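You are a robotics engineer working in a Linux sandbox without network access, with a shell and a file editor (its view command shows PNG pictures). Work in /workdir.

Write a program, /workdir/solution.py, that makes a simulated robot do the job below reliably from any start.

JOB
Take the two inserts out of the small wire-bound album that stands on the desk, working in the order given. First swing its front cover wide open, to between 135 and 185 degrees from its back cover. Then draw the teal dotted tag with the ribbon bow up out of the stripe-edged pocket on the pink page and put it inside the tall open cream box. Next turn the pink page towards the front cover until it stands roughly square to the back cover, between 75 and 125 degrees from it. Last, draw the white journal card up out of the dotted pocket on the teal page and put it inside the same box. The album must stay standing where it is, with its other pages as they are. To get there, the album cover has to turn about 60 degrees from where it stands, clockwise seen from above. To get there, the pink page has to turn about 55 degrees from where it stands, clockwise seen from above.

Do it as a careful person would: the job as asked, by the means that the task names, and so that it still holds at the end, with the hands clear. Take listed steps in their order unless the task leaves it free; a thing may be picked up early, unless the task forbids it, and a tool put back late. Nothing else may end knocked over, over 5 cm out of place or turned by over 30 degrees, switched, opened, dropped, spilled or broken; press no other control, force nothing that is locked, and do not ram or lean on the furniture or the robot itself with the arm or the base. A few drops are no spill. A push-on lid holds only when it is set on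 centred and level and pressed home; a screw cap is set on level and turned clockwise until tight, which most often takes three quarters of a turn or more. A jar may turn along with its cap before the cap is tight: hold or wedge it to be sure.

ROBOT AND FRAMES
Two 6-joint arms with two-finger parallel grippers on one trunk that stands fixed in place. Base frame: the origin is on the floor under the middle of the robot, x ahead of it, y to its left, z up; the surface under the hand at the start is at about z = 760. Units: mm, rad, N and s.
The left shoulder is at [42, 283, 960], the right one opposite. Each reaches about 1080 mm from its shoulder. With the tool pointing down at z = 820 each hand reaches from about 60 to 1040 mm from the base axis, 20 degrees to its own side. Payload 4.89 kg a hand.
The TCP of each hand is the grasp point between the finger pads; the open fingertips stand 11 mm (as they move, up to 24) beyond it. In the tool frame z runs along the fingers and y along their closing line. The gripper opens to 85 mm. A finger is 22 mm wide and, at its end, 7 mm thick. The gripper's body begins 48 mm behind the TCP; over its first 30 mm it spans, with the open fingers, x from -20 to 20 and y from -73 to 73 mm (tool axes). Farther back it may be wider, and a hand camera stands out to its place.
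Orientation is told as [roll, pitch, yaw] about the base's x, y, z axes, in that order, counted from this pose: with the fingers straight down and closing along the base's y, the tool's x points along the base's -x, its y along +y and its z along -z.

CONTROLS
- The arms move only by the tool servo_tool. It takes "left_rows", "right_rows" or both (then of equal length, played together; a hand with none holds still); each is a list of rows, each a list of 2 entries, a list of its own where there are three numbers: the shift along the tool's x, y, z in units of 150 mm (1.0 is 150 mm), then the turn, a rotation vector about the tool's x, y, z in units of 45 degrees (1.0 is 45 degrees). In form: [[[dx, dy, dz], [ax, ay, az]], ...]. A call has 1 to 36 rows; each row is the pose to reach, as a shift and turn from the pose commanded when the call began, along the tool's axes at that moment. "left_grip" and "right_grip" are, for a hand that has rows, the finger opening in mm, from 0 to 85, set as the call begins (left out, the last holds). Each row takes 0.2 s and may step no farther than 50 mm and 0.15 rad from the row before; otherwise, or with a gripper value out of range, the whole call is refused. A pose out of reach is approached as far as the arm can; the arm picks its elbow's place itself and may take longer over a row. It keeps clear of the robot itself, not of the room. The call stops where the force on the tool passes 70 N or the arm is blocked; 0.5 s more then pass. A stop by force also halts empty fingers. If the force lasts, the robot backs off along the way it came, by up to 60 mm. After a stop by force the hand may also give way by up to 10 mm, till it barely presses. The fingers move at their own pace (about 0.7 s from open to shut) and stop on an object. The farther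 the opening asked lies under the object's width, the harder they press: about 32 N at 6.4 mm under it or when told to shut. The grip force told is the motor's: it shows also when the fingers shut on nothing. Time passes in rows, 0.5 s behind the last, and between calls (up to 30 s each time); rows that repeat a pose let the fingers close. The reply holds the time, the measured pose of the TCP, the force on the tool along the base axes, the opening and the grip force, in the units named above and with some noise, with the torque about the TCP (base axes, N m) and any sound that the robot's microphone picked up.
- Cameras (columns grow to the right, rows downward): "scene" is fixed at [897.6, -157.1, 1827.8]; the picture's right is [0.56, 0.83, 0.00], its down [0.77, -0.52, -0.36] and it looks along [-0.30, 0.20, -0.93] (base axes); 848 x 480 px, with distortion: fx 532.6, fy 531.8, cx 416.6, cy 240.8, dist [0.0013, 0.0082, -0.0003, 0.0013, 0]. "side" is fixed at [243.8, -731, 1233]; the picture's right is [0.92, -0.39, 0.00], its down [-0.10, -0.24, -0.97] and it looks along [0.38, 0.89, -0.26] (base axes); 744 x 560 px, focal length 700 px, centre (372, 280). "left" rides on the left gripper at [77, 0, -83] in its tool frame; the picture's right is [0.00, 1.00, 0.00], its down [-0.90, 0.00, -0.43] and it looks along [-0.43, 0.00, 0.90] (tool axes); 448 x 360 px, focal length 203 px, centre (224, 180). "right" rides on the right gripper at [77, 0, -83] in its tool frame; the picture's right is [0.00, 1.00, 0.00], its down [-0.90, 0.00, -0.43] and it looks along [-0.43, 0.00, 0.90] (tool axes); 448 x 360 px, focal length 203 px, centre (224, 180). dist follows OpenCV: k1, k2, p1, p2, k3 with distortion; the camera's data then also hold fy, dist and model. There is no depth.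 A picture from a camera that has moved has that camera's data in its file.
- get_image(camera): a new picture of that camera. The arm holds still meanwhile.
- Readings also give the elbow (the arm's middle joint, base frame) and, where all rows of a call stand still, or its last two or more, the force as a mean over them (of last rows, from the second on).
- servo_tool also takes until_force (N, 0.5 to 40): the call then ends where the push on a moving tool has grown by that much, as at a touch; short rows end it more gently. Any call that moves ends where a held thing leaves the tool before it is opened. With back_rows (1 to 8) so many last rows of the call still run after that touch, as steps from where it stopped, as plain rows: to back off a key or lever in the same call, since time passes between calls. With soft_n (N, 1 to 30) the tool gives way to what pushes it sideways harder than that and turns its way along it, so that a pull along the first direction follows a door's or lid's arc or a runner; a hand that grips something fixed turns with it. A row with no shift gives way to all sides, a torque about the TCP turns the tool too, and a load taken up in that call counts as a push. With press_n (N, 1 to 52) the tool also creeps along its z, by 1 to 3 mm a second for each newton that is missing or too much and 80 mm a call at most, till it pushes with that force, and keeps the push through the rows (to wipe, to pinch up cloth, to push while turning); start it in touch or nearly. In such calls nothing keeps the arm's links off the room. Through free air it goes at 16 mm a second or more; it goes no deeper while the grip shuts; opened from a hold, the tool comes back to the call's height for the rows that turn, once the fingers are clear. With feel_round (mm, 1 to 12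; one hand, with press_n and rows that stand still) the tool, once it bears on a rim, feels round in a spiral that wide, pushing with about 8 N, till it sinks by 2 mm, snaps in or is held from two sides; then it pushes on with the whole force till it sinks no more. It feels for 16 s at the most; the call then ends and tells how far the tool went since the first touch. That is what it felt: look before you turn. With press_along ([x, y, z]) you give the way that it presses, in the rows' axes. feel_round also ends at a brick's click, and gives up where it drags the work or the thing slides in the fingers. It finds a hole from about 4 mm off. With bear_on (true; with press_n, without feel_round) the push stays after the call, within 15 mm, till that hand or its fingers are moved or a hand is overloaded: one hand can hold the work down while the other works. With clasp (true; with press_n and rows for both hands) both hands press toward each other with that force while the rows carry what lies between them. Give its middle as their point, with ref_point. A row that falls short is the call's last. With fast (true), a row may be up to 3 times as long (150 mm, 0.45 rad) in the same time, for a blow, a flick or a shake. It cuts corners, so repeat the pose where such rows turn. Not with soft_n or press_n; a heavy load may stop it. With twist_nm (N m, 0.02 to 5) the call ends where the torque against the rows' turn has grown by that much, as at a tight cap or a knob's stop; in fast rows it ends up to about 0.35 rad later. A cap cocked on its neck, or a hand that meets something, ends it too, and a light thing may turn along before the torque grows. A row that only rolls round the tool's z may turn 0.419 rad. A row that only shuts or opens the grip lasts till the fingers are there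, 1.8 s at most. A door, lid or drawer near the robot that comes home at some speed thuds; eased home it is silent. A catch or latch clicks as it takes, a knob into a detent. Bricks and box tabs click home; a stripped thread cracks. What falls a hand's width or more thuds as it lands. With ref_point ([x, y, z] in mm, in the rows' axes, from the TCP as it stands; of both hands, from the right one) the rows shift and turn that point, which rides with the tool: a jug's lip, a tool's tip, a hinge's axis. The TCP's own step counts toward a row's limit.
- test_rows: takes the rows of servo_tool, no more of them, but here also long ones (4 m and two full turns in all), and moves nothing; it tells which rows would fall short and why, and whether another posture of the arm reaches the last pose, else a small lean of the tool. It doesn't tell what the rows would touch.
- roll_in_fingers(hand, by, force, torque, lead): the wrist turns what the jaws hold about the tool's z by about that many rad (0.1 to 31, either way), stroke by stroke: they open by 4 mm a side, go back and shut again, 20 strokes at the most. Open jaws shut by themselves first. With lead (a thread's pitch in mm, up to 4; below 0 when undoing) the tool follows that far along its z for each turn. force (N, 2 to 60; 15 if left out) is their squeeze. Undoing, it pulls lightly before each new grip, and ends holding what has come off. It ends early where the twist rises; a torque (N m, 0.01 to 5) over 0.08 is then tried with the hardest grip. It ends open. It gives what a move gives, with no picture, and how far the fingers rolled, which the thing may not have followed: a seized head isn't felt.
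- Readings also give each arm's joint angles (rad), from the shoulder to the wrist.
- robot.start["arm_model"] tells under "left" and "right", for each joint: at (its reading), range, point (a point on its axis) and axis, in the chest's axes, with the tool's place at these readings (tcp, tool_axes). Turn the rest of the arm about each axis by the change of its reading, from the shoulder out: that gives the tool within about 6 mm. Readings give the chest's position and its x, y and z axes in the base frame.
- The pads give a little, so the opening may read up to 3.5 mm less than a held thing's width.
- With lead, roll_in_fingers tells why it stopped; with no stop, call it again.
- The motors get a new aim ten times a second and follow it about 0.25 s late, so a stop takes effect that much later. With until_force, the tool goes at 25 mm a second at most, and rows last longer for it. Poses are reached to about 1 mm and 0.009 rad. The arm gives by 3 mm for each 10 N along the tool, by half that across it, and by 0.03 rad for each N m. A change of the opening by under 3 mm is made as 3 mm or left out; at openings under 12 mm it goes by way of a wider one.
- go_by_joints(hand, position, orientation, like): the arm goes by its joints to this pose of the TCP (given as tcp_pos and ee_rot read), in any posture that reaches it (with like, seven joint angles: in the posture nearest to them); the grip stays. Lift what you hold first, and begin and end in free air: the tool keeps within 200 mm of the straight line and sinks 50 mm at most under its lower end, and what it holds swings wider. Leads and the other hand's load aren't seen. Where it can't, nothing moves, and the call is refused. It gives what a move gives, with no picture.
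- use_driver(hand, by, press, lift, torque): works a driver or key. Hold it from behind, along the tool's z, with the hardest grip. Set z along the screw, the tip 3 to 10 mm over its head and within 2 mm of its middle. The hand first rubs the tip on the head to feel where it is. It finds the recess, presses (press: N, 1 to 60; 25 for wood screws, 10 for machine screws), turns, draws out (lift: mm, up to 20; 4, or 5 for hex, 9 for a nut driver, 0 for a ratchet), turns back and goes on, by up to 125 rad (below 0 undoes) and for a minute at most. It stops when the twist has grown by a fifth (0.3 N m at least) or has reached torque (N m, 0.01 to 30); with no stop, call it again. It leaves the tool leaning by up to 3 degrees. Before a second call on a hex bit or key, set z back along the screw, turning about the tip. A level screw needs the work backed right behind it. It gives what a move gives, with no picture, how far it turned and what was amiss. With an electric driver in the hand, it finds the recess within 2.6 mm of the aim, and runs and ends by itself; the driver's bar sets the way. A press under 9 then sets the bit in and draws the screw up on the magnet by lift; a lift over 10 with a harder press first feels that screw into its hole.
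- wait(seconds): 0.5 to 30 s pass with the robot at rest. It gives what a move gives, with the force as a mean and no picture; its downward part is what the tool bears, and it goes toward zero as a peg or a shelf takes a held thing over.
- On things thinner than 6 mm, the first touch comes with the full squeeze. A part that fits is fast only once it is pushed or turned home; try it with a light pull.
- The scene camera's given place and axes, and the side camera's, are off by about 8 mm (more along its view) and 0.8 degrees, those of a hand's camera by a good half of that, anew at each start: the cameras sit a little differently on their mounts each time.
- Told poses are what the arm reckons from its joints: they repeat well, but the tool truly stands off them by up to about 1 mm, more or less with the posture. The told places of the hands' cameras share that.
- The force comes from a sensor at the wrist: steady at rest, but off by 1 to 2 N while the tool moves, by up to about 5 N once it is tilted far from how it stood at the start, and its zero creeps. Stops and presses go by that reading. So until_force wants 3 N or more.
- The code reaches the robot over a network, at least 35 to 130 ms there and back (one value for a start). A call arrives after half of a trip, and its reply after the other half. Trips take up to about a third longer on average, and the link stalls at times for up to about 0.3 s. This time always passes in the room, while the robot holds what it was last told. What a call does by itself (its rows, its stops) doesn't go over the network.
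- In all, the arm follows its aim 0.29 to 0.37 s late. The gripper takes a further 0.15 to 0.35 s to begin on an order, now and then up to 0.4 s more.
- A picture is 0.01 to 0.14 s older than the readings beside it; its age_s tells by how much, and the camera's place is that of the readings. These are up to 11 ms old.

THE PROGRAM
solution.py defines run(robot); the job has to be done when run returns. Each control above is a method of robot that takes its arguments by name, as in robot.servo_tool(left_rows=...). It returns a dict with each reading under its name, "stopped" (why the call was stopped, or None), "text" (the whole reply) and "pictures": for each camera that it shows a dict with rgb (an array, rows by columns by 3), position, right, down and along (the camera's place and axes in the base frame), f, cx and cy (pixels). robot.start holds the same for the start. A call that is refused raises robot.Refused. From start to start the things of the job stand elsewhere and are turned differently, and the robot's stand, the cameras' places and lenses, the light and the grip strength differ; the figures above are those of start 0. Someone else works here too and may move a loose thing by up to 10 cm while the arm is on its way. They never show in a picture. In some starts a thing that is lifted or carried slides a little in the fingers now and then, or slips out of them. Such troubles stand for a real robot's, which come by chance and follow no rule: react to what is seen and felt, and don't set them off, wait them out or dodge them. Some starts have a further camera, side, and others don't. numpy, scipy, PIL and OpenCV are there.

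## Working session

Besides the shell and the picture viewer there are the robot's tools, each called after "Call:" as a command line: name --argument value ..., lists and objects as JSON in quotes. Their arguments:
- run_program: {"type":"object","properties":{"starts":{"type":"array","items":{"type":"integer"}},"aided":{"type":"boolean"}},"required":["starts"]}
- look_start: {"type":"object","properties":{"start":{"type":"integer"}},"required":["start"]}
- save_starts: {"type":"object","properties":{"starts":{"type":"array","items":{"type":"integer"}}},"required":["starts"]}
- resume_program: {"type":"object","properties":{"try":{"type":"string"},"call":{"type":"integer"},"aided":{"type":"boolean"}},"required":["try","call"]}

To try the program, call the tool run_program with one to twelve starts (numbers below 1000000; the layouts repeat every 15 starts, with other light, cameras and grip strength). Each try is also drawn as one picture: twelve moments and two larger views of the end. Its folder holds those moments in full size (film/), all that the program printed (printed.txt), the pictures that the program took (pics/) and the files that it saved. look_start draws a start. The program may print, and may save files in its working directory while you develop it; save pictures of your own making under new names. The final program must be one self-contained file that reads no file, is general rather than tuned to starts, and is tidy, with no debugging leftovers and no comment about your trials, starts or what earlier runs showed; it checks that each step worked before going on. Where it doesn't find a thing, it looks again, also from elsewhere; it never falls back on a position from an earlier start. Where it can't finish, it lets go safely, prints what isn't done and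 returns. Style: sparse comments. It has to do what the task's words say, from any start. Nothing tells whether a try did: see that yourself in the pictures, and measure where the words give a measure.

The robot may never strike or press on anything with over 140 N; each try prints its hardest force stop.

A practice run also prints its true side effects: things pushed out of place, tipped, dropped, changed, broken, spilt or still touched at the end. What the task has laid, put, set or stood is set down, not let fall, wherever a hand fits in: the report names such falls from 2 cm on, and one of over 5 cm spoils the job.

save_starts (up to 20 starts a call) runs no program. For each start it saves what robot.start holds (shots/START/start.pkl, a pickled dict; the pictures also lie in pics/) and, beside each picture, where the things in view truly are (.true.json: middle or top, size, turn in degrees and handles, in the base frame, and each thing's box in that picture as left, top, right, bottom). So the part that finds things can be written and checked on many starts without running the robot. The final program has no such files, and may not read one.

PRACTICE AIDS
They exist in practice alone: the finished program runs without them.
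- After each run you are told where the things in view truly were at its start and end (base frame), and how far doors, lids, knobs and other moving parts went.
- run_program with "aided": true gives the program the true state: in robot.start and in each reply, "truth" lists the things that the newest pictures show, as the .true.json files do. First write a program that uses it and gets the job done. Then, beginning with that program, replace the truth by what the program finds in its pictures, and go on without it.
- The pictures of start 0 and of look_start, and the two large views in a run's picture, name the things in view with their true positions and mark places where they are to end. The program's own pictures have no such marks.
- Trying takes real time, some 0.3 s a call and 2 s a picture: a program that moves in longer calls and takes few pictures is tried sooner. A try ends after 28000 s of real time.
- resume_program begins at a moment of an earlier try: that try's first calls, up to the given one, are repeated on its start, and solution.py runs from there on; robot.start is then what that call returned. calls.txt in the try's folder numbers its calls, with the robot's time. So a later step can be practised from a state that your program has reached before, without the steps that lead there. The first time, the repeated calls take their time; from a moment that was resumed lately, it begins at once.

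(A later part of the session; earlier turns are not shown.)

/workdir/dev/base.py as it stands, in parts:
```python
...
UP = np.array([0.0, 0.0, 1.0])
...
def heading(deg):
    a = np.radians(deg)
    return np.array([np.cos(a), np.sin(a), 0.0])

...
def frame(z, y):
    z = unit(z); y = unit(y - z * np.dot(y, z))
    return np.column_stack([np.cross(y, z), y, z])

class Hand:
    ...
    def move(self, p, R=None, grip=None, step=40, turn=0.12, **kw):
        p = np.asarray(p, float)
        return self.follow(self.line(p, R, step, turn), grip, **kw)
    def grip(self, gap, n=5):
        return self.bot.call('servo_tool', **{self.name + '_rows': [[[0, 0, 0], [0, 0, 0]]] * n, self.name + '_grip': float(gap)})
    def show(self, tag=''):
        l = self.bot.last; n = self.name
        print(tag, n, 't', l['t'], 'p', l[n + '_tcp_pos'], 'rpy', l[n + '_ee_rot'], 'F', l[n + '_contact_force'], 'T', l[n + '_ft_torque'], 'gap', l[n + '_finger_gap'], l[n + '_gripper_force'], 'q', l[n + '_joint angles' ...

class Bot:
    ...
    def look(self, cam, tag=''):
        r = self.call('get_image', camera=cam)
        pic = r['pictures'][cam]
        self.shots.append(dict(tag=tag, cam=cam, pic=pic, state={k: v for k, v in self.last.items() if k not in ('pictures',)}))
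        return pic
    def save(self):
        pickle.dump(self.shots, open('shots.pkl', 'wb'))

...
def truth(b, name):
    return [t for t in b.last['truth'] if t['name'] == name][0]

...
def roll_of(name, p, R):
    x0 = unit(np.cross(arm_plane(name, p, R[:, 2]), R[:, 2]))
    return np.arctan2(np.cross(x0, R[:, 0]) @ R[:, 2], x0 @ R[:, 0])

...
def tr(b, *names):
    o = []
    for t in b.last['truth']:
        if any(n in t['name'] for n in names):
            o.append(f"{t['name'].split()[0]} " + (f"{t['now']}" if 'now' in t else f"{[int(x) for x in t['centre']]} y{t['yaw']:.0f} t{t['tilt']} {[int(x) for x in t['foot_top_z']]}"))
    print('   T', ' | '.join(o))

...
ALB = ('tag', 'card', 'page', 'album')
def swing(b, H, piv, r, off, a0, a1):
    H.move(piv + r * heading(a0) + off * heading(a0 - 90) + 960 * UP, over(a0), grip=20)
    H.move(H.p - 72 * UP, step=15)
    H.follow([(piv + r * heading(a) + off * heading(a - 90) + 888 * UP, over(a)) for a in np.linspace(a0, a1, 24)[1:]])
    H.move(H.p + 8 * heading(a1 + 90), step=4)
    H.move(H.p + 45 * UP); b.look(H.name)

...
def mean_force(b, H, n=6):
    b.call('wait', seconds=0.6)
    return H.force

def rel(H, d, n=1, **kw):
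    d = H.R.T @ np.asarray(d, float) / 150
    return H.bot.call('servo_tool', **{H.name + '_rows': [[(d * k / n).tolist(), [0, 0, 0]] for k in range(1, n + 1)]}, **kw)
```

Call:
run_program --starts '[0]' --aided true

```text
start 0: the program ran to its end; ended at 87 s after 67 calls; force stops 0; side effects: album is still touched; album gold is still touched; album teal is still touched; dotted tag is still touched; picture: runs/010_start0/film.png
truly, at the start (base frame, mm): album cover middle [826.0, 135.0, 822.0], turned to 100.0 degrees (shut 0.0, open 194.0); dotted tag middle [890.0, 81.0, 840.0], turned -125.0 degrees; photo box middle [521.0, -136.0, 848.0], turned 136.0 degrees; pink page middle [875.0, 56.0, 820.0], turned to 45.0 degrees (shut 0.0, open 186.0); journal card middle [937.0, 1.0, 848.0], turned -86.0 degrees
truly, at the end (base frame, mm): album cover middle [863.0, 209.0, 822.0], turned to 148.5 degrees (shut 0.0, open 194.0); dotted tag middle [888.0, 81.0, 840.0], turned -126.0 degrees; photo box middle [521.0, -136.0, 848.0], turned 136.0 degrees; pink page middle [873.0, 56.0, 820.0], turned to 46.3 degrees (shut 0.0, open 186.0); journal card middle [937.0, 1.0, 848.0], turned -86.0 degrees; scrapbook album middle [944.0, 38.0, 823.0], turned -90.0 degrees; teal page middle [936.0, 32.0, 823.0], turned to 6.8 degrees (shut 0.0, open 182.0); gold dotted page middle [945.0, 34.0, 826.0], turned to 3.1 degrees (shut 0.0, open 178.0); scrapbook layout middle [1055.0, -85.0, 913.0], turned -90.0 degrees; purple drawer middle [1221.0, 173.0, 908.0], slid to 0.0 (shut 0.0, open 240.0); lamp button middle [926.0, 393.0, 789.0], slid to -0.0 (shut 0.0, open 4.0); twine drawer middle [1221.0, 11.0, 908.0], slid to 0.0 (shut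 0.0, open 240.0); white drawer middle [1221.0, 173.0, 808.0], slid to 0.0 (shut 0.0, open 240.0); yellow drawer middle [1221.0, 173.0, 1009.0], slid to 0.0 (shut 0.0, open 240.0); tickets drawer middle [1221.0, 11.0, 808.0], slid to 0.0 (shut 0.0, open 240.0); clips drawer middle [1221.0, 11.0, 1009.0], slid to -0.0 (shut 0.0, open 240.0)
truly, parts that move: album cover turns from 0 (shut) to 194 (open) degrees: 100 at the start, 100 to 148.6 on the way, 148.5 at the end; pink page turns from 0 (shut) to 186 (open) degrees: 45 at the start, 44.8 to 47.5 on the way, 46.3 at the end; teal page turns from 0 (shut) to 182 (open) degrees: 6.8 at the start, 6.8 to 6.8 on the way, 6.8 at the end; gold dotted page turns from 0 (shut) to 178 (open) degrees: 3.2 at the start, 3 to 3.2 on the way, 3.1 at the end; lamp button slides from 0 (shut) to 4 (open) mm: -0 at the start, -0 to -0 on the way, -0 at the end; yellow drawer slides from 0 (shut) to 240 (open) mm: 0 at the start, 0 to 0 on the way, 0 at the end; purple drawer slides from 0 (shut) to 240 (open) mm: 0 at the start, 0 to 0 on the way, 0 at the end; blue drawer slides from 0 (shut) to 240 (open) mm: 0 at the start, 0 to 0 on the way, 0 at the end
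-0.1   0.43] [0.0049 0.0003 0.001 ]
err [ 0.34  0.   -0.27] [0.0049 0.0003 0.001 ]
err [-0.06  0.1   0.03] [-0.0048 -0.0014 -0.0048]
err [-0.26  0.1   0.13] [-0.0048 -0.0014 -0.0048]
   T album 148.6 | dotted [889, 80, 840] y-124 t0 [776, 904] | pink 45.2 | journal [937, 1, 848] y-86 t0 [806, 890] | scrapbook [944, 38, 822] y-90 t0 [760, 885] | teal 6.8 | gold 3.0
[-0.3  0.8 -0.1] [1.7 0.7 7.7]
   T album 148.6 | dotted [889, 81, 840] y-125 t1 [776, 904] | pink 45.9 | journal [937, 1, 848] y-86 t0 [806, 890] | scrapbook [944, 38, 822] y-90 t0 [760, 885] | teal 6.8 | gold 3.0
n -0.18 F 1.09 -0.2 Tz [-0.1, -0.15, -0.05] L [ 0.4 -0.1 -0.2] [932.2 115.  905.7]
n 0.07 F 1.17 -0.3 Tz [-0.09, -0.15, -0.05] L [ 0.5  0.1 -0.2] [932.2 115.  905.7]
n 1.07 F -0.03 -0.4 Tz [-0.05, -0.15, -0.1] L [0.3 0.  0. ] [932.1 115.  905.7]
n 1.07 F -0.06 -0.7 Tz [-0.03, -0.15, -0.09] L [ 0.4 -0.1 -0.1] [932.1 115.  905.7]
n 1.57 F -0.09 -0.4 Tz [-0.03, -0.17, -0.09] L [ 0.1 -0.2 -0.2] [932.1 115.  905.7]
n 2.65 F -0.61 -0.3 Tz [-0.05, -0.14, -0.08] L [ 0.1 -0.1  0.1] [932.1 115.  905.7]
n 2.65 F -0.92 -0.4 Tz [-0.01, -0.11, -0.05] L [ 0.3  0.  -0.3] [932.1 115.  905.7]
n 1.71 F -0.17 0.0 Tz [-0.08, -0.12, -0.08] L [ 0.1  0.3 -0.3] [932.1 115.  905.7]
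n 0.87 F 0.25 0.8 Tz [-0.05, -0.14, -0.09] L [ 0.2 -0.1 -0.4] [932.1 115.  905.7]
n 0.87 F -0.01 1.0 Tz [-0.05, -0.13, -0.08] L [ 0.2  0.1 -0.3] [932.1 115.  905.7]
n 0.07 F 1.11 0.0 Tz [-0.07, -0.15, -0.05] L [ 0.4  0.1 -0.2] [932.2 115.  905.7]
n 0.01 F 0.61 -0.1 Tz [-0.07, -0.11, -0.02] L [0.4 0.  0.1] [932.2 115.  905.7]
n -0.62 F 1.58 -0.1 Tz [-0.05, -0.15, 0.01] L [ 0.7 -0.3 -0.3] [932.3 115.  905.7]
n -0.62 F 1.42 -0.2 Tz [-0.06, -0.14, 0.0] L [ 1.   0.  -0.2] [932.3 115.  905.7]
n -1.26 F 1.89 -0.1 Tz [-0.08, -0.12, 0.06] L [ 1.4 -0.1 -0.3] [932.4 115.1 905.7]
n -1.76 F 2.22 -0.1 Tz [-0.07, -0.12, 0.1] L [ 1.7 -0.1 -0.7] [932.5 115.1 905.7]
n -1.76 F 2.16 0.0 Tz [-0.08, -0.13, 0.08] L [ 1.4 -0.3 -1. ] [932.5 115.1 905.7]
n -1.17 F 1.37 0.0 Tz [-0.08, -0.12, 0.0] L [ 0.1 -0.2 -0.3] [932.7 115.1 905.7]
n -1.23 F 1.36 -0.5 Tz [-0.02, -0.16, 0.0] L [ 0.4 -0.1  0.9] [932.9 115.  905.5]
n -0.85 F 1.33 1.7 Tz [-0.06, -0.16, -0.03] L [-0.4 -0.4  1. ] [932.7 115.  905.5]
n 0.51 F -0.01 -0.3 Tz [-0.04, -0.15, -0.09] L [-0.1  0.1 -0.2] [932.5 114.9 905.6]
   T album 148.5 | dotted [888, 81, 840] y-126 t1 [776, 904] | pink 46.3 | journal [937, 1, 848] y-86 t0 [806, 890] | scrapbook [944, 38, 823] y-90 t0 [760, 885] | teal 6.8 | gold 3.1
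```

```bash
cd /workdir; cat runs/010_start0/printed.txt | head -22 | cut -c1-220
```

```text
   T album 148.6 | dotted [889, 80, 840] y-124 t0 [776, 904] | pink 45.2 | journal [937, 1, 848] y-86 t0 [806, 890] | scrapbook [944, 38, 822] y-90 t0 [760, 885] | teal 6.8 | gold 3.1
hold roll 2.5628253413334114 735.8525639382373
touch l t 23.2 p [932.2, 114.9, 906.0] F [1.9, 0.7, 1.0] gap 0.0 25.6 stop
[ 0.37950755 -0.23822847 -1.97831988]
hold l t 25.6 p [932.1, 115.0, 905.6] F [1.7, 0.7, 9.0] gap 0.0 25.7 
   T album 148.6 | dotted [889, 80, 840] y-124 t0 [776, 904] | pink 45.2 | journal [937, 1, 848] y-86 t0 [806, 890] | scrapbook [944, 38, 822] y-90 t0 [760, 885] | gold 3.1 | teal 6.8
taken [-0.15576064  0.10088188 29.42729188]
err [ 0.44 -0.1   0.43] [0.0049 0.0003 0.001 ]
err [ 0.34  0.   -0.27] [0.0049 0.0003 0.001 ]
err [-0.06  0.1   0.03] [-0.0048 -0.0014 -0.0048]
err [-0.26  0.1   0.13] [-0.0048 -0.0014 -0.0048]
   T album 148.6 | dotted [889, 80, 840] y-124 t0 [776, 904] | pink 45.2 | journal [937, 1, 848] y-86 t0 [806, 890] | scrapbook [944, 38, 822] y-90 t0 [760, 885] | teal 6.8 | gold 3.0
[-0.3  0.8 -0.1] [1.7 0.7 7.7]
   T album 148.6 | dotted [889, 81, 840] y-125 t1 [776, 904] | pink 45.9 | journal [937, 1, 848] y-86 t0 [806, 890] | scrapbook [944, 38, 822] y-90 t0 [760, 885] | teal 6.8 | gold 3.0
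n -0.18 F 1.09 -0.2 Tz [-0.1, -0.15, -0.05] L [ 0.4 -0.1 -0.2] [932.2 115.  905.7]
n 0.07 F 1.17 -0.3 Tz [-0.09, -0.15, -0.05] L [ 0.5  0.1 -0.2] [932.2 115.  905.7]
n 1.07 F -0.03 -0.4 Tz [-0.05, -0.15, -0.1] L [0.3 0.  0. ] [932.1 115.  905.7]
n 1.07 F -0.06 -0.7 Tz [-0.03, -0.15, -0.09] L [ 0.4 -0.1 -0.1] [932.1 115.  905.7]
n 1.57 F -0.09 -0.4 Tz [-0.03, -0.17, -0.09] L [ 0.1 -0.2 -0.2] [932.1 115.  905.7]
n 2.65 F -0.61 -0.3 Tz [-0.05, -0.14, -0.08] L [ 0.1 -0.1  0.1] [932.1 115.  905.7]
n 2.65 F -0.92 -0.4 Tz [-0.01, -0.11, -0.05] L [ 0.3  0.  -0.3] [932.1 115.  905.7]
n 1.71 F -0.17 0.0 Tz [-0.08, -0.12, -0.08] L [ 0.1  0.3 -0.3] [932.1 115.  905.7]
```

```bash
cd /workdir; ls; ls dev runs; cat dev/base.py
```

```text
dev
pics
runs
shots
solution.py
start0
truth_tab.py
dev:
base.py
e1.py
e2.py
e3.py
e4.py
e5.py
e6.py
e7.py
mont.py
t1.py
t2.py
vis.py

runs:
002_start0
003_start0
004_start8
005_start9
006_start0
007_start8
008_start10
009_start0
010_start0
import numpy as np, cv2, pickle
from scipy.spatial.transform import Rotation as Rot
from scipy.optimize import least_squares

R0 = np.diag([-1.0, 1.0, -1.0])
UP = np.array([0.0, 0.0, 1.0])

def unit(v):
    v = np.asarray(v, float)
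    return v / np.linalg.norm(v)

def heading(deg):
    a = np.radians(deg)
    return np.array([np.cos(a), np.sin(a), 0.0])

def rot(axis, deg):
    return Rot.from_rotvec(unit(axis) * np.radians(deg)).as_matrix()

def frame(z, y):
    z = unit(z); y = unit(y - z * np.dot(y, z))
    return np.column_stack([np.cross(y, z), y, z])

class Hand:
    def __init__(self, bot, name):
        self.bot, self.name = bot, name
    @property
    def p(self): return np.array(self.bot.last[self.name + '_tcp_pos'], float)
    @property
    def R(self): return Rot.from_euler('xyz', self.bot.last[self.name + '_ee_rot']).as_matrix() @ R0
    @property
    def gap(self): return self.bot.last[self.name + '_finger_gap']
    @property
    def force(self): return np.array(self.bot.last[self.name + '_contact_force'], float)
    @property
    def q(self): return np.array(self.bot.last[self.name + '_joint angles'], float)
    def follow(self, poses, grip=None, **kw):
        for i in range(0, len(poses), 36):
            p0, Ra = self.p, self.R
            rows = [[(Ra.T @ (p - p0) / 150).tolist(), (Rot.from_matrix(Ra.T @ R).as_rotvec() / (np.pi / 4)).tolist()] for p, R in poses[i:i + 36]]
            args = {self.name + '_rows': rows}
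            if grip is not None: args[self.name + '_grip'] = float(grip)
            r = self.bot.call('servo_tool', **args, **kw)
            if r['stopped']: return r['stopped']
    def line(self, p, R=None, step=40, turn=0.12, start=None):
        p0, Ra = start or (self.p, self.R)
        R = Ra if R is None else R
        w = Rot.from_matrix(Ra.T @ R).as_rotvec()
        n = int(max(1, np.ceil(np.linalg.norm(p - p0) / step), np.ceil(np.linalg.norm(w) / turn)))
        return [(p0 + (p - p0) * k / n, Ra @ Rot.from_rotvec(w * k / n).as_matrix()) for k in range(1, n + 1)]
    def move(self, p, R=None, grip=None, step=40, turn=0.12, **kw):
        p = np.asarray(p, float)
        return self.follow(self.line(p, R, step, turn), grip, **kw)
    def grip(self, gap, n=5):
        return self.bot.call('servo_tool', **{self.name + '_rows': [[[0, 0, 0], [0, 0, 0]]] * n, self.name + '_grip': float(gap)})
    def show(self, tag=''):
        l = self.bot.last; n = self.name
        print(tag, n, 't', l['t'], 'p', l[n + '_tcp_pos'], 'rpy', l[n + '_ee_rot'], 'F', l[n + '_contact_force'], 'T', l[n + '_ft_torque'], 'gap', l[n + '_finger_gap'], l[n + '_gripper_force'], 'q', l[n + '_joint angles'], 'stop', l['stopped'])

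class Bot:
    def __init__(self, robot):
        self.robot = robot; self.last = dict(robot.start); self.shots = []
        self.left = Hand(self, 'left'); self.right = Hand(self, 'right')
    def call(self, name, **kw):
        r = getattr(self.robot, name)(**kw)
        self.last.update(r)
        return r
    def look(self, cam, tag=''):
        r = self.call('get_image', camera=cam)
        pic = r['pictures'][cam]
        self.shots.append(dict(tag=tag, cam=cam, pic=pic, state={k: v for k, v in self.last.items() if k not in ('pictures',)}))
        return pic
    def save(self):
        pickle.dump(self.shots, open('shots.pkl', 'wb'))

CAM_P = np.array([77.0, 0, -83.0])
CAM_R = np.column_stack([[0, 1, 0], unit([-0.902, 0, -0.431]), unit([-0.431, 0, 0.902])])

def cam_pose(pos, target, down):
    """Tool pose that puts the hand camera at pos, looking at target."""
    a = unit(np.asarray(target, float) - pos); d = unit(down - a * np.dot(down, a))
    R = np.column_stack([np.cross(d, a), d, a]) @ CAM_R.T
    return np.asarray(pos, float) - R @ CAM_P, R

def stretch(name, p, R):
    """Distance from the shoulder to the wrist's first joint (817 with a straight elbow)."""
    side = 1 if name == 'left' else -1
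    w = p - 242 * R[:, 2] - np.array([60, 420 * side, 960.0])
    a = np.arctan2(w[1], w[0]) + side * np.arcsin(min(1, 134 / np.hypot(w[0], w[1])))
    v = np.array([-np.sin(a), np.cos(a), 0])
    return np.linalg.norm(w + side * 134 * v - 100 * unit(np.cross(R[:, 2], v)))

def truth(b, name):
    return [t for t in b.last['truth'] if t['name'] == name][0]

def over(ang, lean=0, flip=False, pitch=0):
    """Tool axes over a leaf that runs along ang; lean tips the wrist outward, pitch to the leaf's front."""
    u, n = heading(ang), heading(ang - 90)
    R = frame(-UP, n)
    if np.dot(R[:, 0], u) < 0: R = R @ np.diag([-1.0, -1, 1])
    if flip: R = R @ np.diag([-1.0, -1, 1])
    return rot(u, pitch) @ rot(np.cross(UP, u), lean) @ R

TIP = 23.5
def arm_plane(name, p, z):
    side = 1 if name == 'left' else -1
    w = p - 242 * z - np.array([60, 420 * side, 960.0])
    a = np.arctan2(w[1], w[0]) + side * np.arcsin(min(1, 134 / np.hypot(w[0], w[1])))
    return np.array([-np.sin(a), np.cos(a), 0])

def roll_of(name, p, R):
    x0 = unit(np.cross(arm_plane(name, p, R[:, 2]), R[:, 2]))
    return np.arctan2(np.cross(x0, R[:, 0]) @ R[:, 2], x0 @ R[:, 0])

def with_roll(name, p, z, roll):
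    x0 = unit(np.cross(arm_plane(name, p, z), z))
    x = x0 * np.cos(roll) + np.cross(z, x0) * np.sin(roll)
    return np.column_stack([x, np.cross(z, x), z])

def _line(self, p, R=None, step=40, turn=0.12, start=None):
    p0, Ra = start or (self.p, self.R)
    R = Ra if R is None else R
    r0, r1 = roll_of(self.name, p0, Ra), roll_of(self.name, p, R)
    if abs(r1) > 2.85: print('ROLL', r1)
    if stretch(self.name, p, R) > 812: print('REACH', stretch(self.name, p, R))
    n = int(max(1, np.ceil(np.linalg.norm(p - p0) / step)))
    while True:
        out = []
        for k in np.arange(1, n + 1) / n:
            q = p0 + (p - p0) * k
            out.append((q, with_roll(self.name, q, unit(Ra[:, 2] * (1 - k) + R[:, 2] * k), r0 + (r1 - r0) * k)))
        Rs = [Ra] + [o[1] for o in out]
        worst = max(Rot.from_matrix(a.T @ c).magnitude() for a, c in zip(Rs, Rs[1:]))
        if worst <= turn and (n > 1 or abs(r1 - r0) < 1): return out
        n = max(n + 1, int(n * worst / turn))
Hand.line = _line

def pinch(point, R):
    """TCP that puts the pads' lowest corner at point."""
    side = -np.sign(R[2, 0]) if abs(R[2, 0]) > 0.05 else 0
    return point - TIP * R[:, 2] - 11 * side * R[:, 0]

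def choose(point, ang, lift, leans, pitches):
    for pitch in pitches:
        for lean in leans:
            R = over(ang, lean, True, pitch)
            if max(stretch('right', pinch(point + h * UP, R), R) for h in (0, lift)) < 803:
                print('lean', lean, 'pitch', pitch); return R

def tr(b, *names):
    o = []
    for t in b.last['truth']:
        if any(n in t['name'] for n in names):
            o.append(f"{t['name'].split()[0]} " + (f"{t['now']}" if 'now' in t else f"{[int(x) for x in t['centre']]} y{t['yaw']:.0f} t{t['tilt']} {[int(x) for x in t['foot_top_z']]}"))
    print('   T', ' | '.join(o))

def _show(self, tag=''):
    l = self.bot.last; n = self.name
    print(tag, n[0], 't', l['t'], 'p', l[n + '_tcp_pos'], 'F', l[n + '_contact_force'], 'gap', l[n + '_finger_gap'], l[n + '_gripper_force'], 'stop' if l['stopped'] else '')
Hand.show = _show
ALB = ('tag', 'card', 'page', 'album')

def swing(b, H, piv, r, off, a0, a1):
    H.move(piv + r * heading(a0) + off * heading(a0 - 90) + 960 * UP, over(a0), grip=20)
    H.move(H.p - 72 * UP, step=15)
    H.follow([(piv + r * heading(a) + off * heading(a - 90) + 888 * UP, over(a)) for a in np.linspace(a0, a1, 24)[1:]])
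    H.move(H.p + 8 * heading(a1 + 90), step=4)
    H.move(H.p + 45 * UP); b.look(H.name)

def hold(b, H, r=150, f=5):
    t = truth(b, 'album cover'); piv = np.array(t['pivot']); piv[2] = 0; a = 280 - t['now']
    p = piv + r * heading(a) + 5 * heading(a - 90)
    H.move(p + 925 * UP, over(a), grip=0); H.grip(0)
    H.move(p + 903 * UP, over(a), step=2, until_force=3)
    H.follow([(H.p, H.R)] * 8, press_n=f, bear_on=True); H.show('hold')

def hold(b, H, f=8, s=22):
    t = truth(b, 'album cover'); piv = np.array(t['pivot']); piv[2] = 0
    pt = piv + s * heading(276) - 6 * heading(186) + 885 * UP
    g, beta = heading(115), 35
    z = -np.cos(np.radians(beta)) * UP - np.sin(np.radians(beta)) * g
    R = frame(z, -g)
    if R[0, 0] < 0: R = R @ np.diag([-1.0, -1, 1])
    low = -np.sign(R[2, 1]) * R[:, 1]
    p = pt - TIP * z - 6.5 * low
    print('hold roll', roll_of('left', p, R), stretch('left', p, R))
    H.move(H.p + 50 * UP, grip=0)
    H.move(p + 70 * UP, R, grip=0); H.move(p + 8 * UP, R); H.move(p + 8 * UP, R); b.look('left')
    H.move(p - 5 * UP, R, step=1.5, until_force=3); H.show('touch'); print(H.p - p)
    H.follow([(H.p, H.R)] * 8, press_n=f, bear_on=True, press_along=(H.R.T @ -UP).tolist()); H.show('hold')

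def mean_force(b, H, n=6):
    b.call('wait', seconds=0.6)
    return H.force

def rel(H, d, n=1, **kw):
    d = H.R.T @ np.asarray(d, float) / 150
    return H.bot.call('servo_tool', **{H.name + '_rows': [[(d * k / n).tolist(), [0, 0, 0]] for k in range(1, n + 1)]}, **kw)
```

```bash
cd /workdir; cat dev/e7.py; cat dev/vis.py; cat dev/mont.py; cat truth_tab.py
```

```text
def run(robot):
    b = Bot(robot)
    L, H = b.left, b.right
    piv = np.array(truth(b, 'album cover')['pivot']); piv[2] = 0
    swing(b, L, piv, 150, 5, 180, 180 - 51); tr(b, *ALB)
    hold(b, L); tr(b, *ALB)
    piv = np.array(truth(b, 'album cover')['pivot']); piv[2] = 0
    ang = 235.3; u, nn = heading(ang), heading(ang - 90)
    R = over(ang, 40, True)
    p = pinch(piv + 80 * u + 4.5 * nn + 887.5 * UP, R)
    H.move(p + 100 * UP + 100 * heading(220), R, grip=16)
    H.move(p + 30 * UP, R); b.look('right', 'above'); print(b.last['text'][-200:], H.p - p)
    H.move(p, R, step=8)
    for i in range(4):
        print('err', (H.p - p).round(2), Rot.from_matrix(H.R @ R.T).as_rotvec().round(4)); H.move(p, R)
    b.look('right', 'at'); tr(b, *ALB)
    f0 = mean_force(b, H); l0 = L.force; print(f0, l0)
    H.grip(0); b.look('right', 'shut'); tr(b, *ALB)
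    for d in [0] + [0.5] * 5 + [-0.5] * 10 + [0.5] * 5:
        rel(H, d * nn); f = mean_force(b, H) - f0
        print('n', ((H.p - p) @ nn).round(2), 'F', (f @ nn).round(2), f[2].round(2), 'Tz', b.last['right_ft_torque'], 'L', (L.force - l0).round(1), L.p)
    tr(b, *ALB)
    b.save()
import sys; sys.path.insert(0,'/workdir/dev')
from base import *
import itertools
class Cam:
    def __init__(s, pic, d=None):
        s.rgb=pic['rgb']; s.f=pic['f']; s.c=np.array([pic['cx'],pic['cy']])
        R=np.column_stack([pic['right'],pic['down'],pic['along']]); u,_,v=np.linalg.svd(R); R=u@v
        s.p=np.array(pic['position'],float); s.R=R
        if d is not None:
            s.p=s.p+R@d[:3]; s.R=R@Rot.from_rotvec(d[3:6]).as_matrix()
    def proj(s,P):
        q=(np.asarray(P,float)-s.p)@s.R
        return q[...,:2]/q[...,2:]*s.f+s.c-0.5
    def ray(s,uv):
        uv=np.asarray(uv,float)
        q=np.concatenate([(uv+0.5-s.c)/s.f,np.ones(uv.shape[:-1]+(1,))],-1)
        r=q@s.R.T
        return r/np.linalg.norm(r,axis=-1,keepdims=True)
def feats(rgb):
    g=cv2.cvtColor(rgb,cv2.COLOR_RGB2GRAY)
    g=cv2.createCLAHE(2.0,(4,4)).apply(g)
    sift=cv2.SIFT_create(contrastThreshold=0.02,enable_precise_upscale=True)
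    k,d=sift.detectAndCompute(g,None)
    d=np.sqrt(d/d.sum(1,keepdims=True))
    return np.array([x.pt for x in k]),d
def epi(a,b,ua,ub):
    ra,rb=a.ray(ua),b.ray(ub); t=unit(b.p-a.p)
    na,nb=np.cross(t,ra),np.cross(t,rb)
    return (na*rb).sum(-1)/np.sqrt((na**2).sum(-1)+(nb**2).sum(-1))*a.f
def selfcal(pics):
    F=[feats(p['rgb']) for p in pics]; M=[]
    for i,j in itertools.combinations(range(len(pics)),2):
        m=cv2.BFMatcher().knnMatch(F[i][1],F[j][1],k=2)
        m=[a for a,b in m if a.distance<0.75*b.distance]
        if not m: continue
        ua=F[i][0][[x.queryIdx for x in m]]; ub=F[j][0][[x.trainIdx for x in m]]
        ok=(np.linalg.norm(ua-ub,axis=1)>3)&(abs(epi(Cam(pics[i]),Cam(pics[j]),ua,ub))<6)
        if ok.sum()>3: M.append((i,j,ua[ok],ub[ok]))
    sc=np.array([4,4,4,.008,.008,.008])
    def res(x):
        C=[Cam(p,x*sc) for p in pics]
        return np.concatenate([epi(C[i],C[j],a,b)/0.3 for i,j,a,b in M]+[x])
    r=least_squares(res,np.zeros(6),loss='soft_l1'); r=least_squares(res,r.x,loss='cauchy')
    cov=np.linalg.inv(r.jac.T@r.jac)
    print('matches',[(i,j,len(a)) for i,j,a,b in M],'med',np.median(abs(r.fun))*0.3,'d',(r.x*sc).round(4),'sd',(np.sqrt(np.diag(cov))*sc).round(4))
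    return r.x*sc
def rectify(cam,piv,ang,off=0,s=(-10,220),z=(750,920),k=4):
    S,Z=np.meshgrid(np.arange(s[0],s[1],1/k),np.arange(z[1],z[0],-1/k))
    P=np.array([piv[0],piv[1],0])+S[...,None]*heading(ang)+off*heading(ang-90)+Z[...,None]*UP
    uv=cam.proj(P).astype(np.float32)
    im=cv2.remap(cam.rgb,uv[...,0],uv[...,1],cv2.INTER_CUBIC)
    for v in range(int(np.ceil(s[0]/10))*10,s[1],10):
        x=int((v-s[0])*k); cv2.line(im,(x,0),(x,8),(0,255,0)); 
        if v%20==0: cv2.putText(im,str(v),(x-8,20),0,0.35,(0,255,0))
    for v in range(z[0],z[1],10):
        y=int((z[1]-v)*k); cv2.line(im,(0,y),(8,y),(0,255,0)); cv2.putText(im,str(v),(10,y+4),0,0.35,(0,255,0))
    return im
def grid(ims,cols,out):
    h=max(i.shape[0] for i in ims); w=max(i.shape[1] for i in ims)
    W=np.zeros((h*((len(ims)+cols-1)//cols),w*cols,3),np.uint8)
    for k,i in enumerate(ims): W[k//cols*h:k//cols*h+i.shape[0],k%cols*w:k%cols*w+i.shape[1]]=i
    cv2.imwrite(out,W[...,::-1])
import sys, glob
from PIL import Image, ImageDraw
def mont(files, out, cols=2, scale=2, crop=None):
    ims=[Image.open(f).convert('RGB') for f in files]
    if crop: ims=[i.crop(crop) for i in ims]
    ims=[i.resize((int(i.width*scale),int(i.height*scale)),Image.LANCZOS) for i in ims]
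    w=max(i.width for i in ims); h=max(i.height for i in ims)
    W=Image.new('RGB',(w*cols,h*((len(ims)+cols-1)//cols)))
    for k,(i,f) in enumerate(zip(ims,files)):
        ImageDraw.Draw(i).text((3,3),'/'.join(f.split('/')[-3::2]),fill=(255,255,0))
        W.paste(i,((k%cols)*w,(k//cols)*h))
    W.save(out)
if __name__=='__main__':
    mont(sys.argv[4:],sys.argv[1],int(sys.argv[2]),float(sys.argv[3]))
import pickle,json,glob,sys
for s in map(int,sys.argv[1:]):
    d=pickle.load(open(f'shots/{s}/start.pkl','rb'))
    print('==',s,d['left_tcp_pos'],d['right_tcp_pos'],d['chest position'],list(d['pictures']), d['pictures']['scene']['position'],d['pictures']['left']['f'],d['pictures']['left']['rgb'].shape)
    seen={}
    for f in glob.glob(f'shots/{s}/pics/*.true.json'):
        for t in json.load(open(f))['things']:
            seen[t['name']]=t
    for n in sorted(seen):
        t=dict(seen[n])
        for k in ('box','moves','axis','shut_open'): t.pop(k,None)
        print('  ',*t.values())
```

View /workdir/start0/pics/000_scene.png

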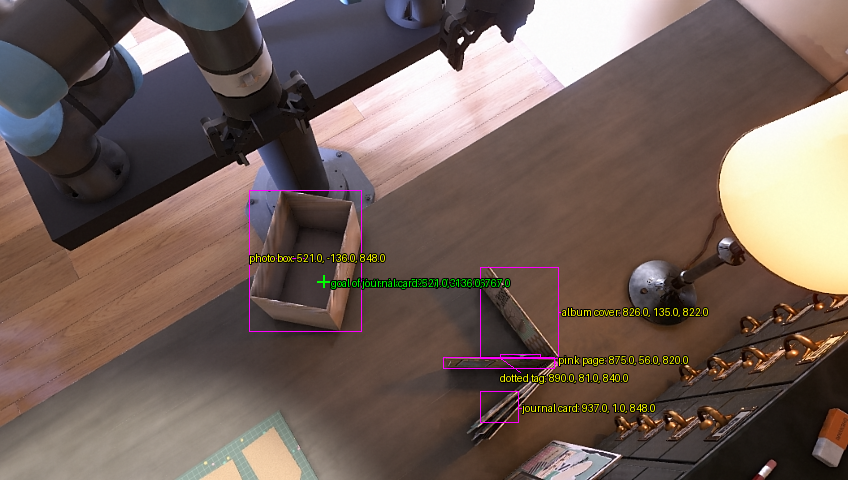

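View /workdir/start0/pics/000_side.png

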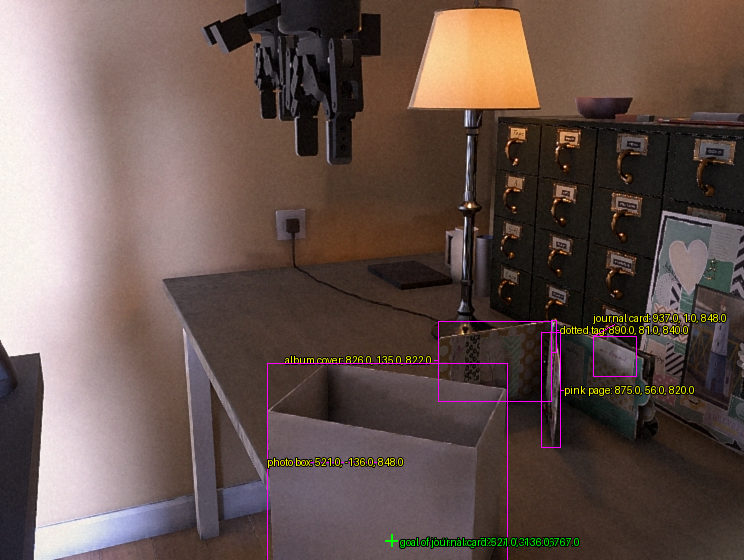

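```bash
cd /workdir; python3 truth_tab.py 0 9; cat runs/010_start0/calls.txt | head -80; ls runs/010_start0 runs/010_start0/*/
```

```text
== 0 [513.2, 226.1, 1212.4] [463.4, -97.5, 1188.0] [0.1, 0.1, 960.0] ['scene', 'right', 'left', 'side'] [ 897.6 -157.1 1827.8] 202.8 (360, 448, 3)
   album cover [826.0, 135.0, 822.0] [[733.0, 135.0, 865.0]] [928.0, 130.0, 822.0] 100.0
   dotted tag [890.0, 81.0, 840.0] [70.0, 3.0, 129.0] -125.0 0 [776.0, 904.0]
   journal card [937.0, 1.0, 848.0] [78.0, 1.0, 84.0] -86.0 0 [806.0, 890.0]
   photo box [521.0, -136.0, 848.0] [210.0, 140.0, 176.0] 136.0 0 [760.0, 936.0]
   pink page [875.0, 56.0, 820.0] [[820.0, -26.0, 865.0]] [928.0, 130.0, 822.0] 45.0
== 9 [530.8, 181.0, 1183.1] [519.3, -211.4, 1208.8] [-0.1, -0.1, 960.1] ['scene', 'right', 'left', 'side'] [ 682.2 -233.1 2001.8] 202.8 (360, 448, 3)
   album cover [776.0, 85.0, 822.0] [[683.0, 85.0, 865.0]] [878.0, 80.0, 822.0] 100.0
   dotted tag [840.0, 30.0, 840.0] [70.0, 3.0, 129.0] -125.0 0 [776.0, 904.0]
   journal card [887.0, -49.0, 848.0] [78.0, 1.0, 84.0] -86.0 0 [806.0, 890.0]
   lamp shade [900.0, 384.0, 1289.0] [900.0, 384.0, 1372.0] 0.0
   photo box [534.0, -546.0, 848.0] [210.0, 140.0, 176.0] 120.0 0 [760.0, 936.0]
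   pink page [825.0, 5.0, 820.0] [[770.0, -76.0, 865.0]] [878.0, 80.0, 822.0] 45.0
1 2.8 s servo_tool
2 4.5 s servo_tool
3 9.9 s servo_tool
4 11.0 s servo_tool
5 12.2 s servo_tool
6 12.4 s get_image
7 14.2 s servo_tool
8 18.4 s servo_tool
9 19.5 s servo_tool
10 20.5 s servo_tool
11 20.6 s get_image
12 23.2 s servo_tool
13 25.6 s servo_tool
14 30.5 s servo_tool
15 32.1 s servo_tool
16 32.2 s get_image
17 33.8 s servo_tool
18 34.7 s servo_tool
19 35.8 s servo_tool
20 36.8 s servo_tool
21 37.7 s servo_tool
22 37.8 s get_image
23 39.0 s wait
24 41.2 s servo_tool
25 41.3 s get_image
26 42.3 s servo_tool
27 43.5 s wait
28 44.5 s servo_tool
29 45.6 s wait
30 46.6 s servo_tool
31 47.8 s wait
32 48.8 s servo_tool
33 50.0 s wait
34 50.9 s servo_tool
35 52.2 s wait
36 53.1 s servo_tool
37 54.3 s wait
38 55.3 s servo_tool
39 56.5 s wait
40 57.5 s servo_tool
41 58.7 s wait
42 59.6 s servo_tool
43 60.8 s wait
44 61.8 s servo_tool
45 63.0 s wait
46 64.0 s servo_tool
47 65.2 s wait
48 66.2 s servo_tool
49 67.4 s wait
50 68.3 s servo_tool
51 69.6 s wait
52 70.5 s servo_tool
53 71.7 s wait
54 72.7 s servo_tool
55 73.9 s wait
56 75.0 s servo_tool
57 76.2 s wait
58 77.1 s servo_tool
59 78.3 s wait
60 79.3 s servo_tool
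61 80.5 s wait
62 81.5 s servo_tool
63 82.7 s wait
64 83.6 s servo_tool
65 84.8 s wait
66 85.8 s servo_tool
67 87.0 s wait
runs/010_start0:
calls.txt
film
film.png
pics
printed.txt
shots.pkl
solution.py

runs/010_start0/film/:
00_0s.png
01_10s.png
02_26s.png
03_32s.png
04_38s.png
05_49s.png
06_54s.png
07_65s.png
08_71s.png
09_76s.png
10_87s.png
11_87s.png

runs/010_start0/pics/:
000_left.json
000_left.png
000_right.json
000_right.png
000_scene.json
000_scene.png
000_side.json
000_side.png
007_left.json
007_left.png
013_left.json
013_left.png
020_right.json
020_right.png
027_right.json
027_right.png
030_right.json
030_right.png
```

```bash
cd /workdir; tail -50 runs/010_start0/printed.txt | cut -c1-200; cat > dev/e8.py <<'E'
def null(b, H, nn, f0):
    for i in range(3):
        f = (mean_force(b, H) - f0) @ nn
        print('null', f.round(2))
        if abs(f) < 0.5: break
        rel(H, np.clip(f / 0.9, -2, 2) * nn)

def place(b, H, pts):
    """pts: the insert's corners in tool axes."""
    t = truth(b, 'photo box'); c = np.array(t['centre']); c[2] = 0
    best = None
    for k in (0, 180):
        R = frame(-UP, heading(t['yaw'] + k)); r = abs(roll_of('right', c + 900 * UP, R))
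        if best is None or r < best[0]: best = r, R
    R = best[1]; w = pts @ R.T
    mid = (w.max(0) + w.min(0)) / 2; mid[2] = 0
    low = w[:, 2].min()
    p = c - mid
    H.move(np.array([H.p[0], H.p[1], max(H.p[2], 990 - low)]))
    H.move(p + (975 - low) * UP, R); b.look('right', 'overbox'); tr(b, *ALB, 'box')
    H.move(p + (775 - low) * UP, R, step=25); H.show('low')
    H.move(p + (755 - low) * UP, R, step=1.5, until_force=3); H.show('floor'); print('foot', H.p[2] + low)
    b.look('right', 'floor'); tr(b, *ALB, 'box')
    H.grip(14); b.look('right', 'rel'); tr(b, *ALB, 'box')
    H.move(H.p + 160 * UP, step=20); b.look('right', 'out'); tr(b, *ALB, 'box')

def corners(H, piv, ang, n, s, z):
    return np.array([H.R.T @ (piv + a * heading(ang) + n * heading(ang - 90) + h * UP - H.p) for a in s for h in z])

def run(robot):
    b = Bot(robot)
    L, H = b.left, b.right
    b.look('right')
    piv = np.array(truth(b, 'album cover')['pivot']); piv[2] = 0
    ang = 235.3; u, nn = heading(ang), heading(ang - 90)
    f0 = mean_force(b, H)
    H.grip(0); null(b, H, nn, f0)
    pts = corners(H, piv, ang, 4.5, (27, 97), (776, 897))
    p, R = H.p, H.R
    for h in (5, 15, 40, 70, 100, 125):
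        H.move(p + h * UP, R, step=4); print(h, (mean_force(b, H) - f0).round(1), H.gap)
    b.look('right', 'up'); tr(b, *ALB)
    place(b, H, pts)
    swing(b, H, piv, 150, 0, 235.3, 235.3 - 52); tr(b, *ALB)
    b.save()
E
cat dev/base.py dev/e8.py > solution.py
```

```text
   T album 148.6 | dotted [889, 80, 840] y-124 t0 [776, 904] | pink 45.2 | journal [937, 1, 848] y-86 t0 [806, 890] | scrapbook [944, 38, 822] y-90 t0 [760, 885] | teal 6.8 | gold 3.1
hold roll 2.5628253413334114 735.8525639382373
touch l t 23.2 p [932.2, 114.9, 906.0] F [1.9, 0.7, 1.0] gap 0.0 25.6 stop
[ 0.37950755 -0.23822847 -1.97831988]
hold l t 25.6 p [932.1, 115.0, 905.6] F [1.7, 0.7, 9.0] gap 0.0 25.7 
   T album 148.6 | dotted [889, 80, 840] y-124 t0 [776, 904] | pink 45.2 | journal [937, 1, 848] y-86 t0 [806, 890] | scrapbook [944, 38, 822] y-90 t0 [760, 885] | gold 3.1 | teal 6.8
taken [-0.15576064  0.10088188 29.42729188]
err [ 0.44 -0.1   0.43] [0.0049 0.0003 0.001 ]
err [ 0.34  0.   -0.27] [0.0049 0.0003 0.001 ]
err [-0.06  0.1   0.03] [-0.0048 -0.0014 -0.0048]
err [-0.26  0.1   0.13] [-0.0048 -0.0014 -0.0048]
   T album 148.6 | dotted [889, 80, 840] y-124 t0 [776, 904] | pink 45.2 | journal [937, 1, 848] y-86 t0 [806, 890] | scrapbook [944, 38, 822] y-90 t0 [760, 885] | teal 6.8 | gold 3.0
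[-0.3  0.8 -0.1] [1.7 0.7 7.7]
   T album 148.6 | dotted [889, 81, 840] y-125 t1 [776, 904] | pink 45.9 | journal [937, 1, 848] y-86 t0 [806, 890] | scrapbook [944, 38, 822] y-90 t0 [760, 885] | teal 6.8 | gold 3.0
n -0.18 F 1.09 -0.2 Tz [-0.1, -0.15, -0.05] L [ 0.4 -0.1 -0.2] [932.2 115.  905.7]
n 0.07 F 1.17 -0.3 Tz [-0.09, -0.15, -0.05] L [ 0.5  0.1 -0.2] [932.2 115.  905.7]
n 1.07 F -0.03 -0.4 Tz [-0.05, -0.15, -0.1] L [0.3 0.  0. ] [932.1 115.  905.7]
n 1.07 F -0.06 -0.7 Tz [-0.03, -0.15, -0.09] L [ 0.4 -0.1 -0.1] [932.1 115.  905.7]
n 1.57 F -0.09 -0.4 Tz [-0.03, -0.17, -0.09] L [ 0.1 -0.2 -0.2] [932.1 115.  905.7]
n 2.65 F -0.61 -0.3 Tz [-0.05, -0.14, -0.08] L [ 0.1 -0.1  0.1] [932.1 115.  905.7]
n 2.65 F -0.92 -0.4 Tz [-0.01, -0.11, -0.05] L [ 0.3  0.  -0.3] [932.1 115.  905.7]
n 1.71 F -0.17 0.0 Tz [-0.08, -0.12, -0.08] L [ 0.1  0.3 -0.3] [932.1 115.  905.7]
n 0.87 F 0.25 0.8 Tz [-0.05, -0.14, -0.09] L [ 0.2 -0.1 -0.4] [932.1 115.  905.7]
n 0.87 F -0.01 1.0 Tz [-0.05, -0.13, -0.08] L [ 0.2  0.1 -0.3] [932.1 115.  905.7]
n 0.07 F 1.11 0.0 Tz [-0.07, -0.15, -0.05] L [ 0.4  0.1 -0.2] [932.2 115.  905.7]
n 0.01 F 0.61 -0.1 Tz [-0.07, -0.11, -0.02] L [0.4 0.  0.1] [932.2 115.  905.7]
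n -0.62 F 1.58 -0.1 Tz [-0.05, -0.15, 0.01] L [ 0.7 -0.3 -0.3] [932.3 115.  905.7]
n -0.62 F 1.42 -0.2 Tz [-0.06, -0.14, 0.0] L [ 1.   0.  -0.2] [932.3 115.  905.7]
n -1.26 F 1.89 -0.1 Tz [-0.08, -0.12, 0.06] L [ 1.4 -0.1 -0.3] [932.4 115.1 905.7]
n -1.76 F 2.22 -0.1 Tz [-0.07, -0.12, 0.1] L [ 1.7 -0.1 -0.7] [932.5 115.1 905.7]
n -1.76 F 2.16 0.0 Tz [-0.08, -0.13, 0.08] L [ 1.4 -0.3 -1. ] [932.5 115.1 905.7]
n -1.17 F 1.37 0.0 Tz [-0.08, -0.12, 0.0] L [ 0.1 -0.2 -0.3] [932.7 115.1 905.7]
n -1.23 F 1.36 -0.5 Tz [-0.02, -0.16, 0.0] L [ 0.4 -0.1  0.9] [932.9 115.  905.5]
n -0.85 F 1.33 1.7 Tz [-0.06, -0.16, -0.03] L [-0.4 -0.4  1. ] [932.7 115.  905.5]
n 0.51 F -0.01 -0.3 Tz [-0.04, -0.15, -0.09] L [-0.1  0.1 -0.2] [932.5 114.9 905.6]
   T album 148.5 | dotted [888, 81, 840] y-126 t1 [776, 904] | pink 46.3 | journal [937, 1, 848] y-86 t0 [806, 890] | scrapbook [944, 38, 823] y-90 t0 [760, 885] | teal 6.8 | gold 3.1
```

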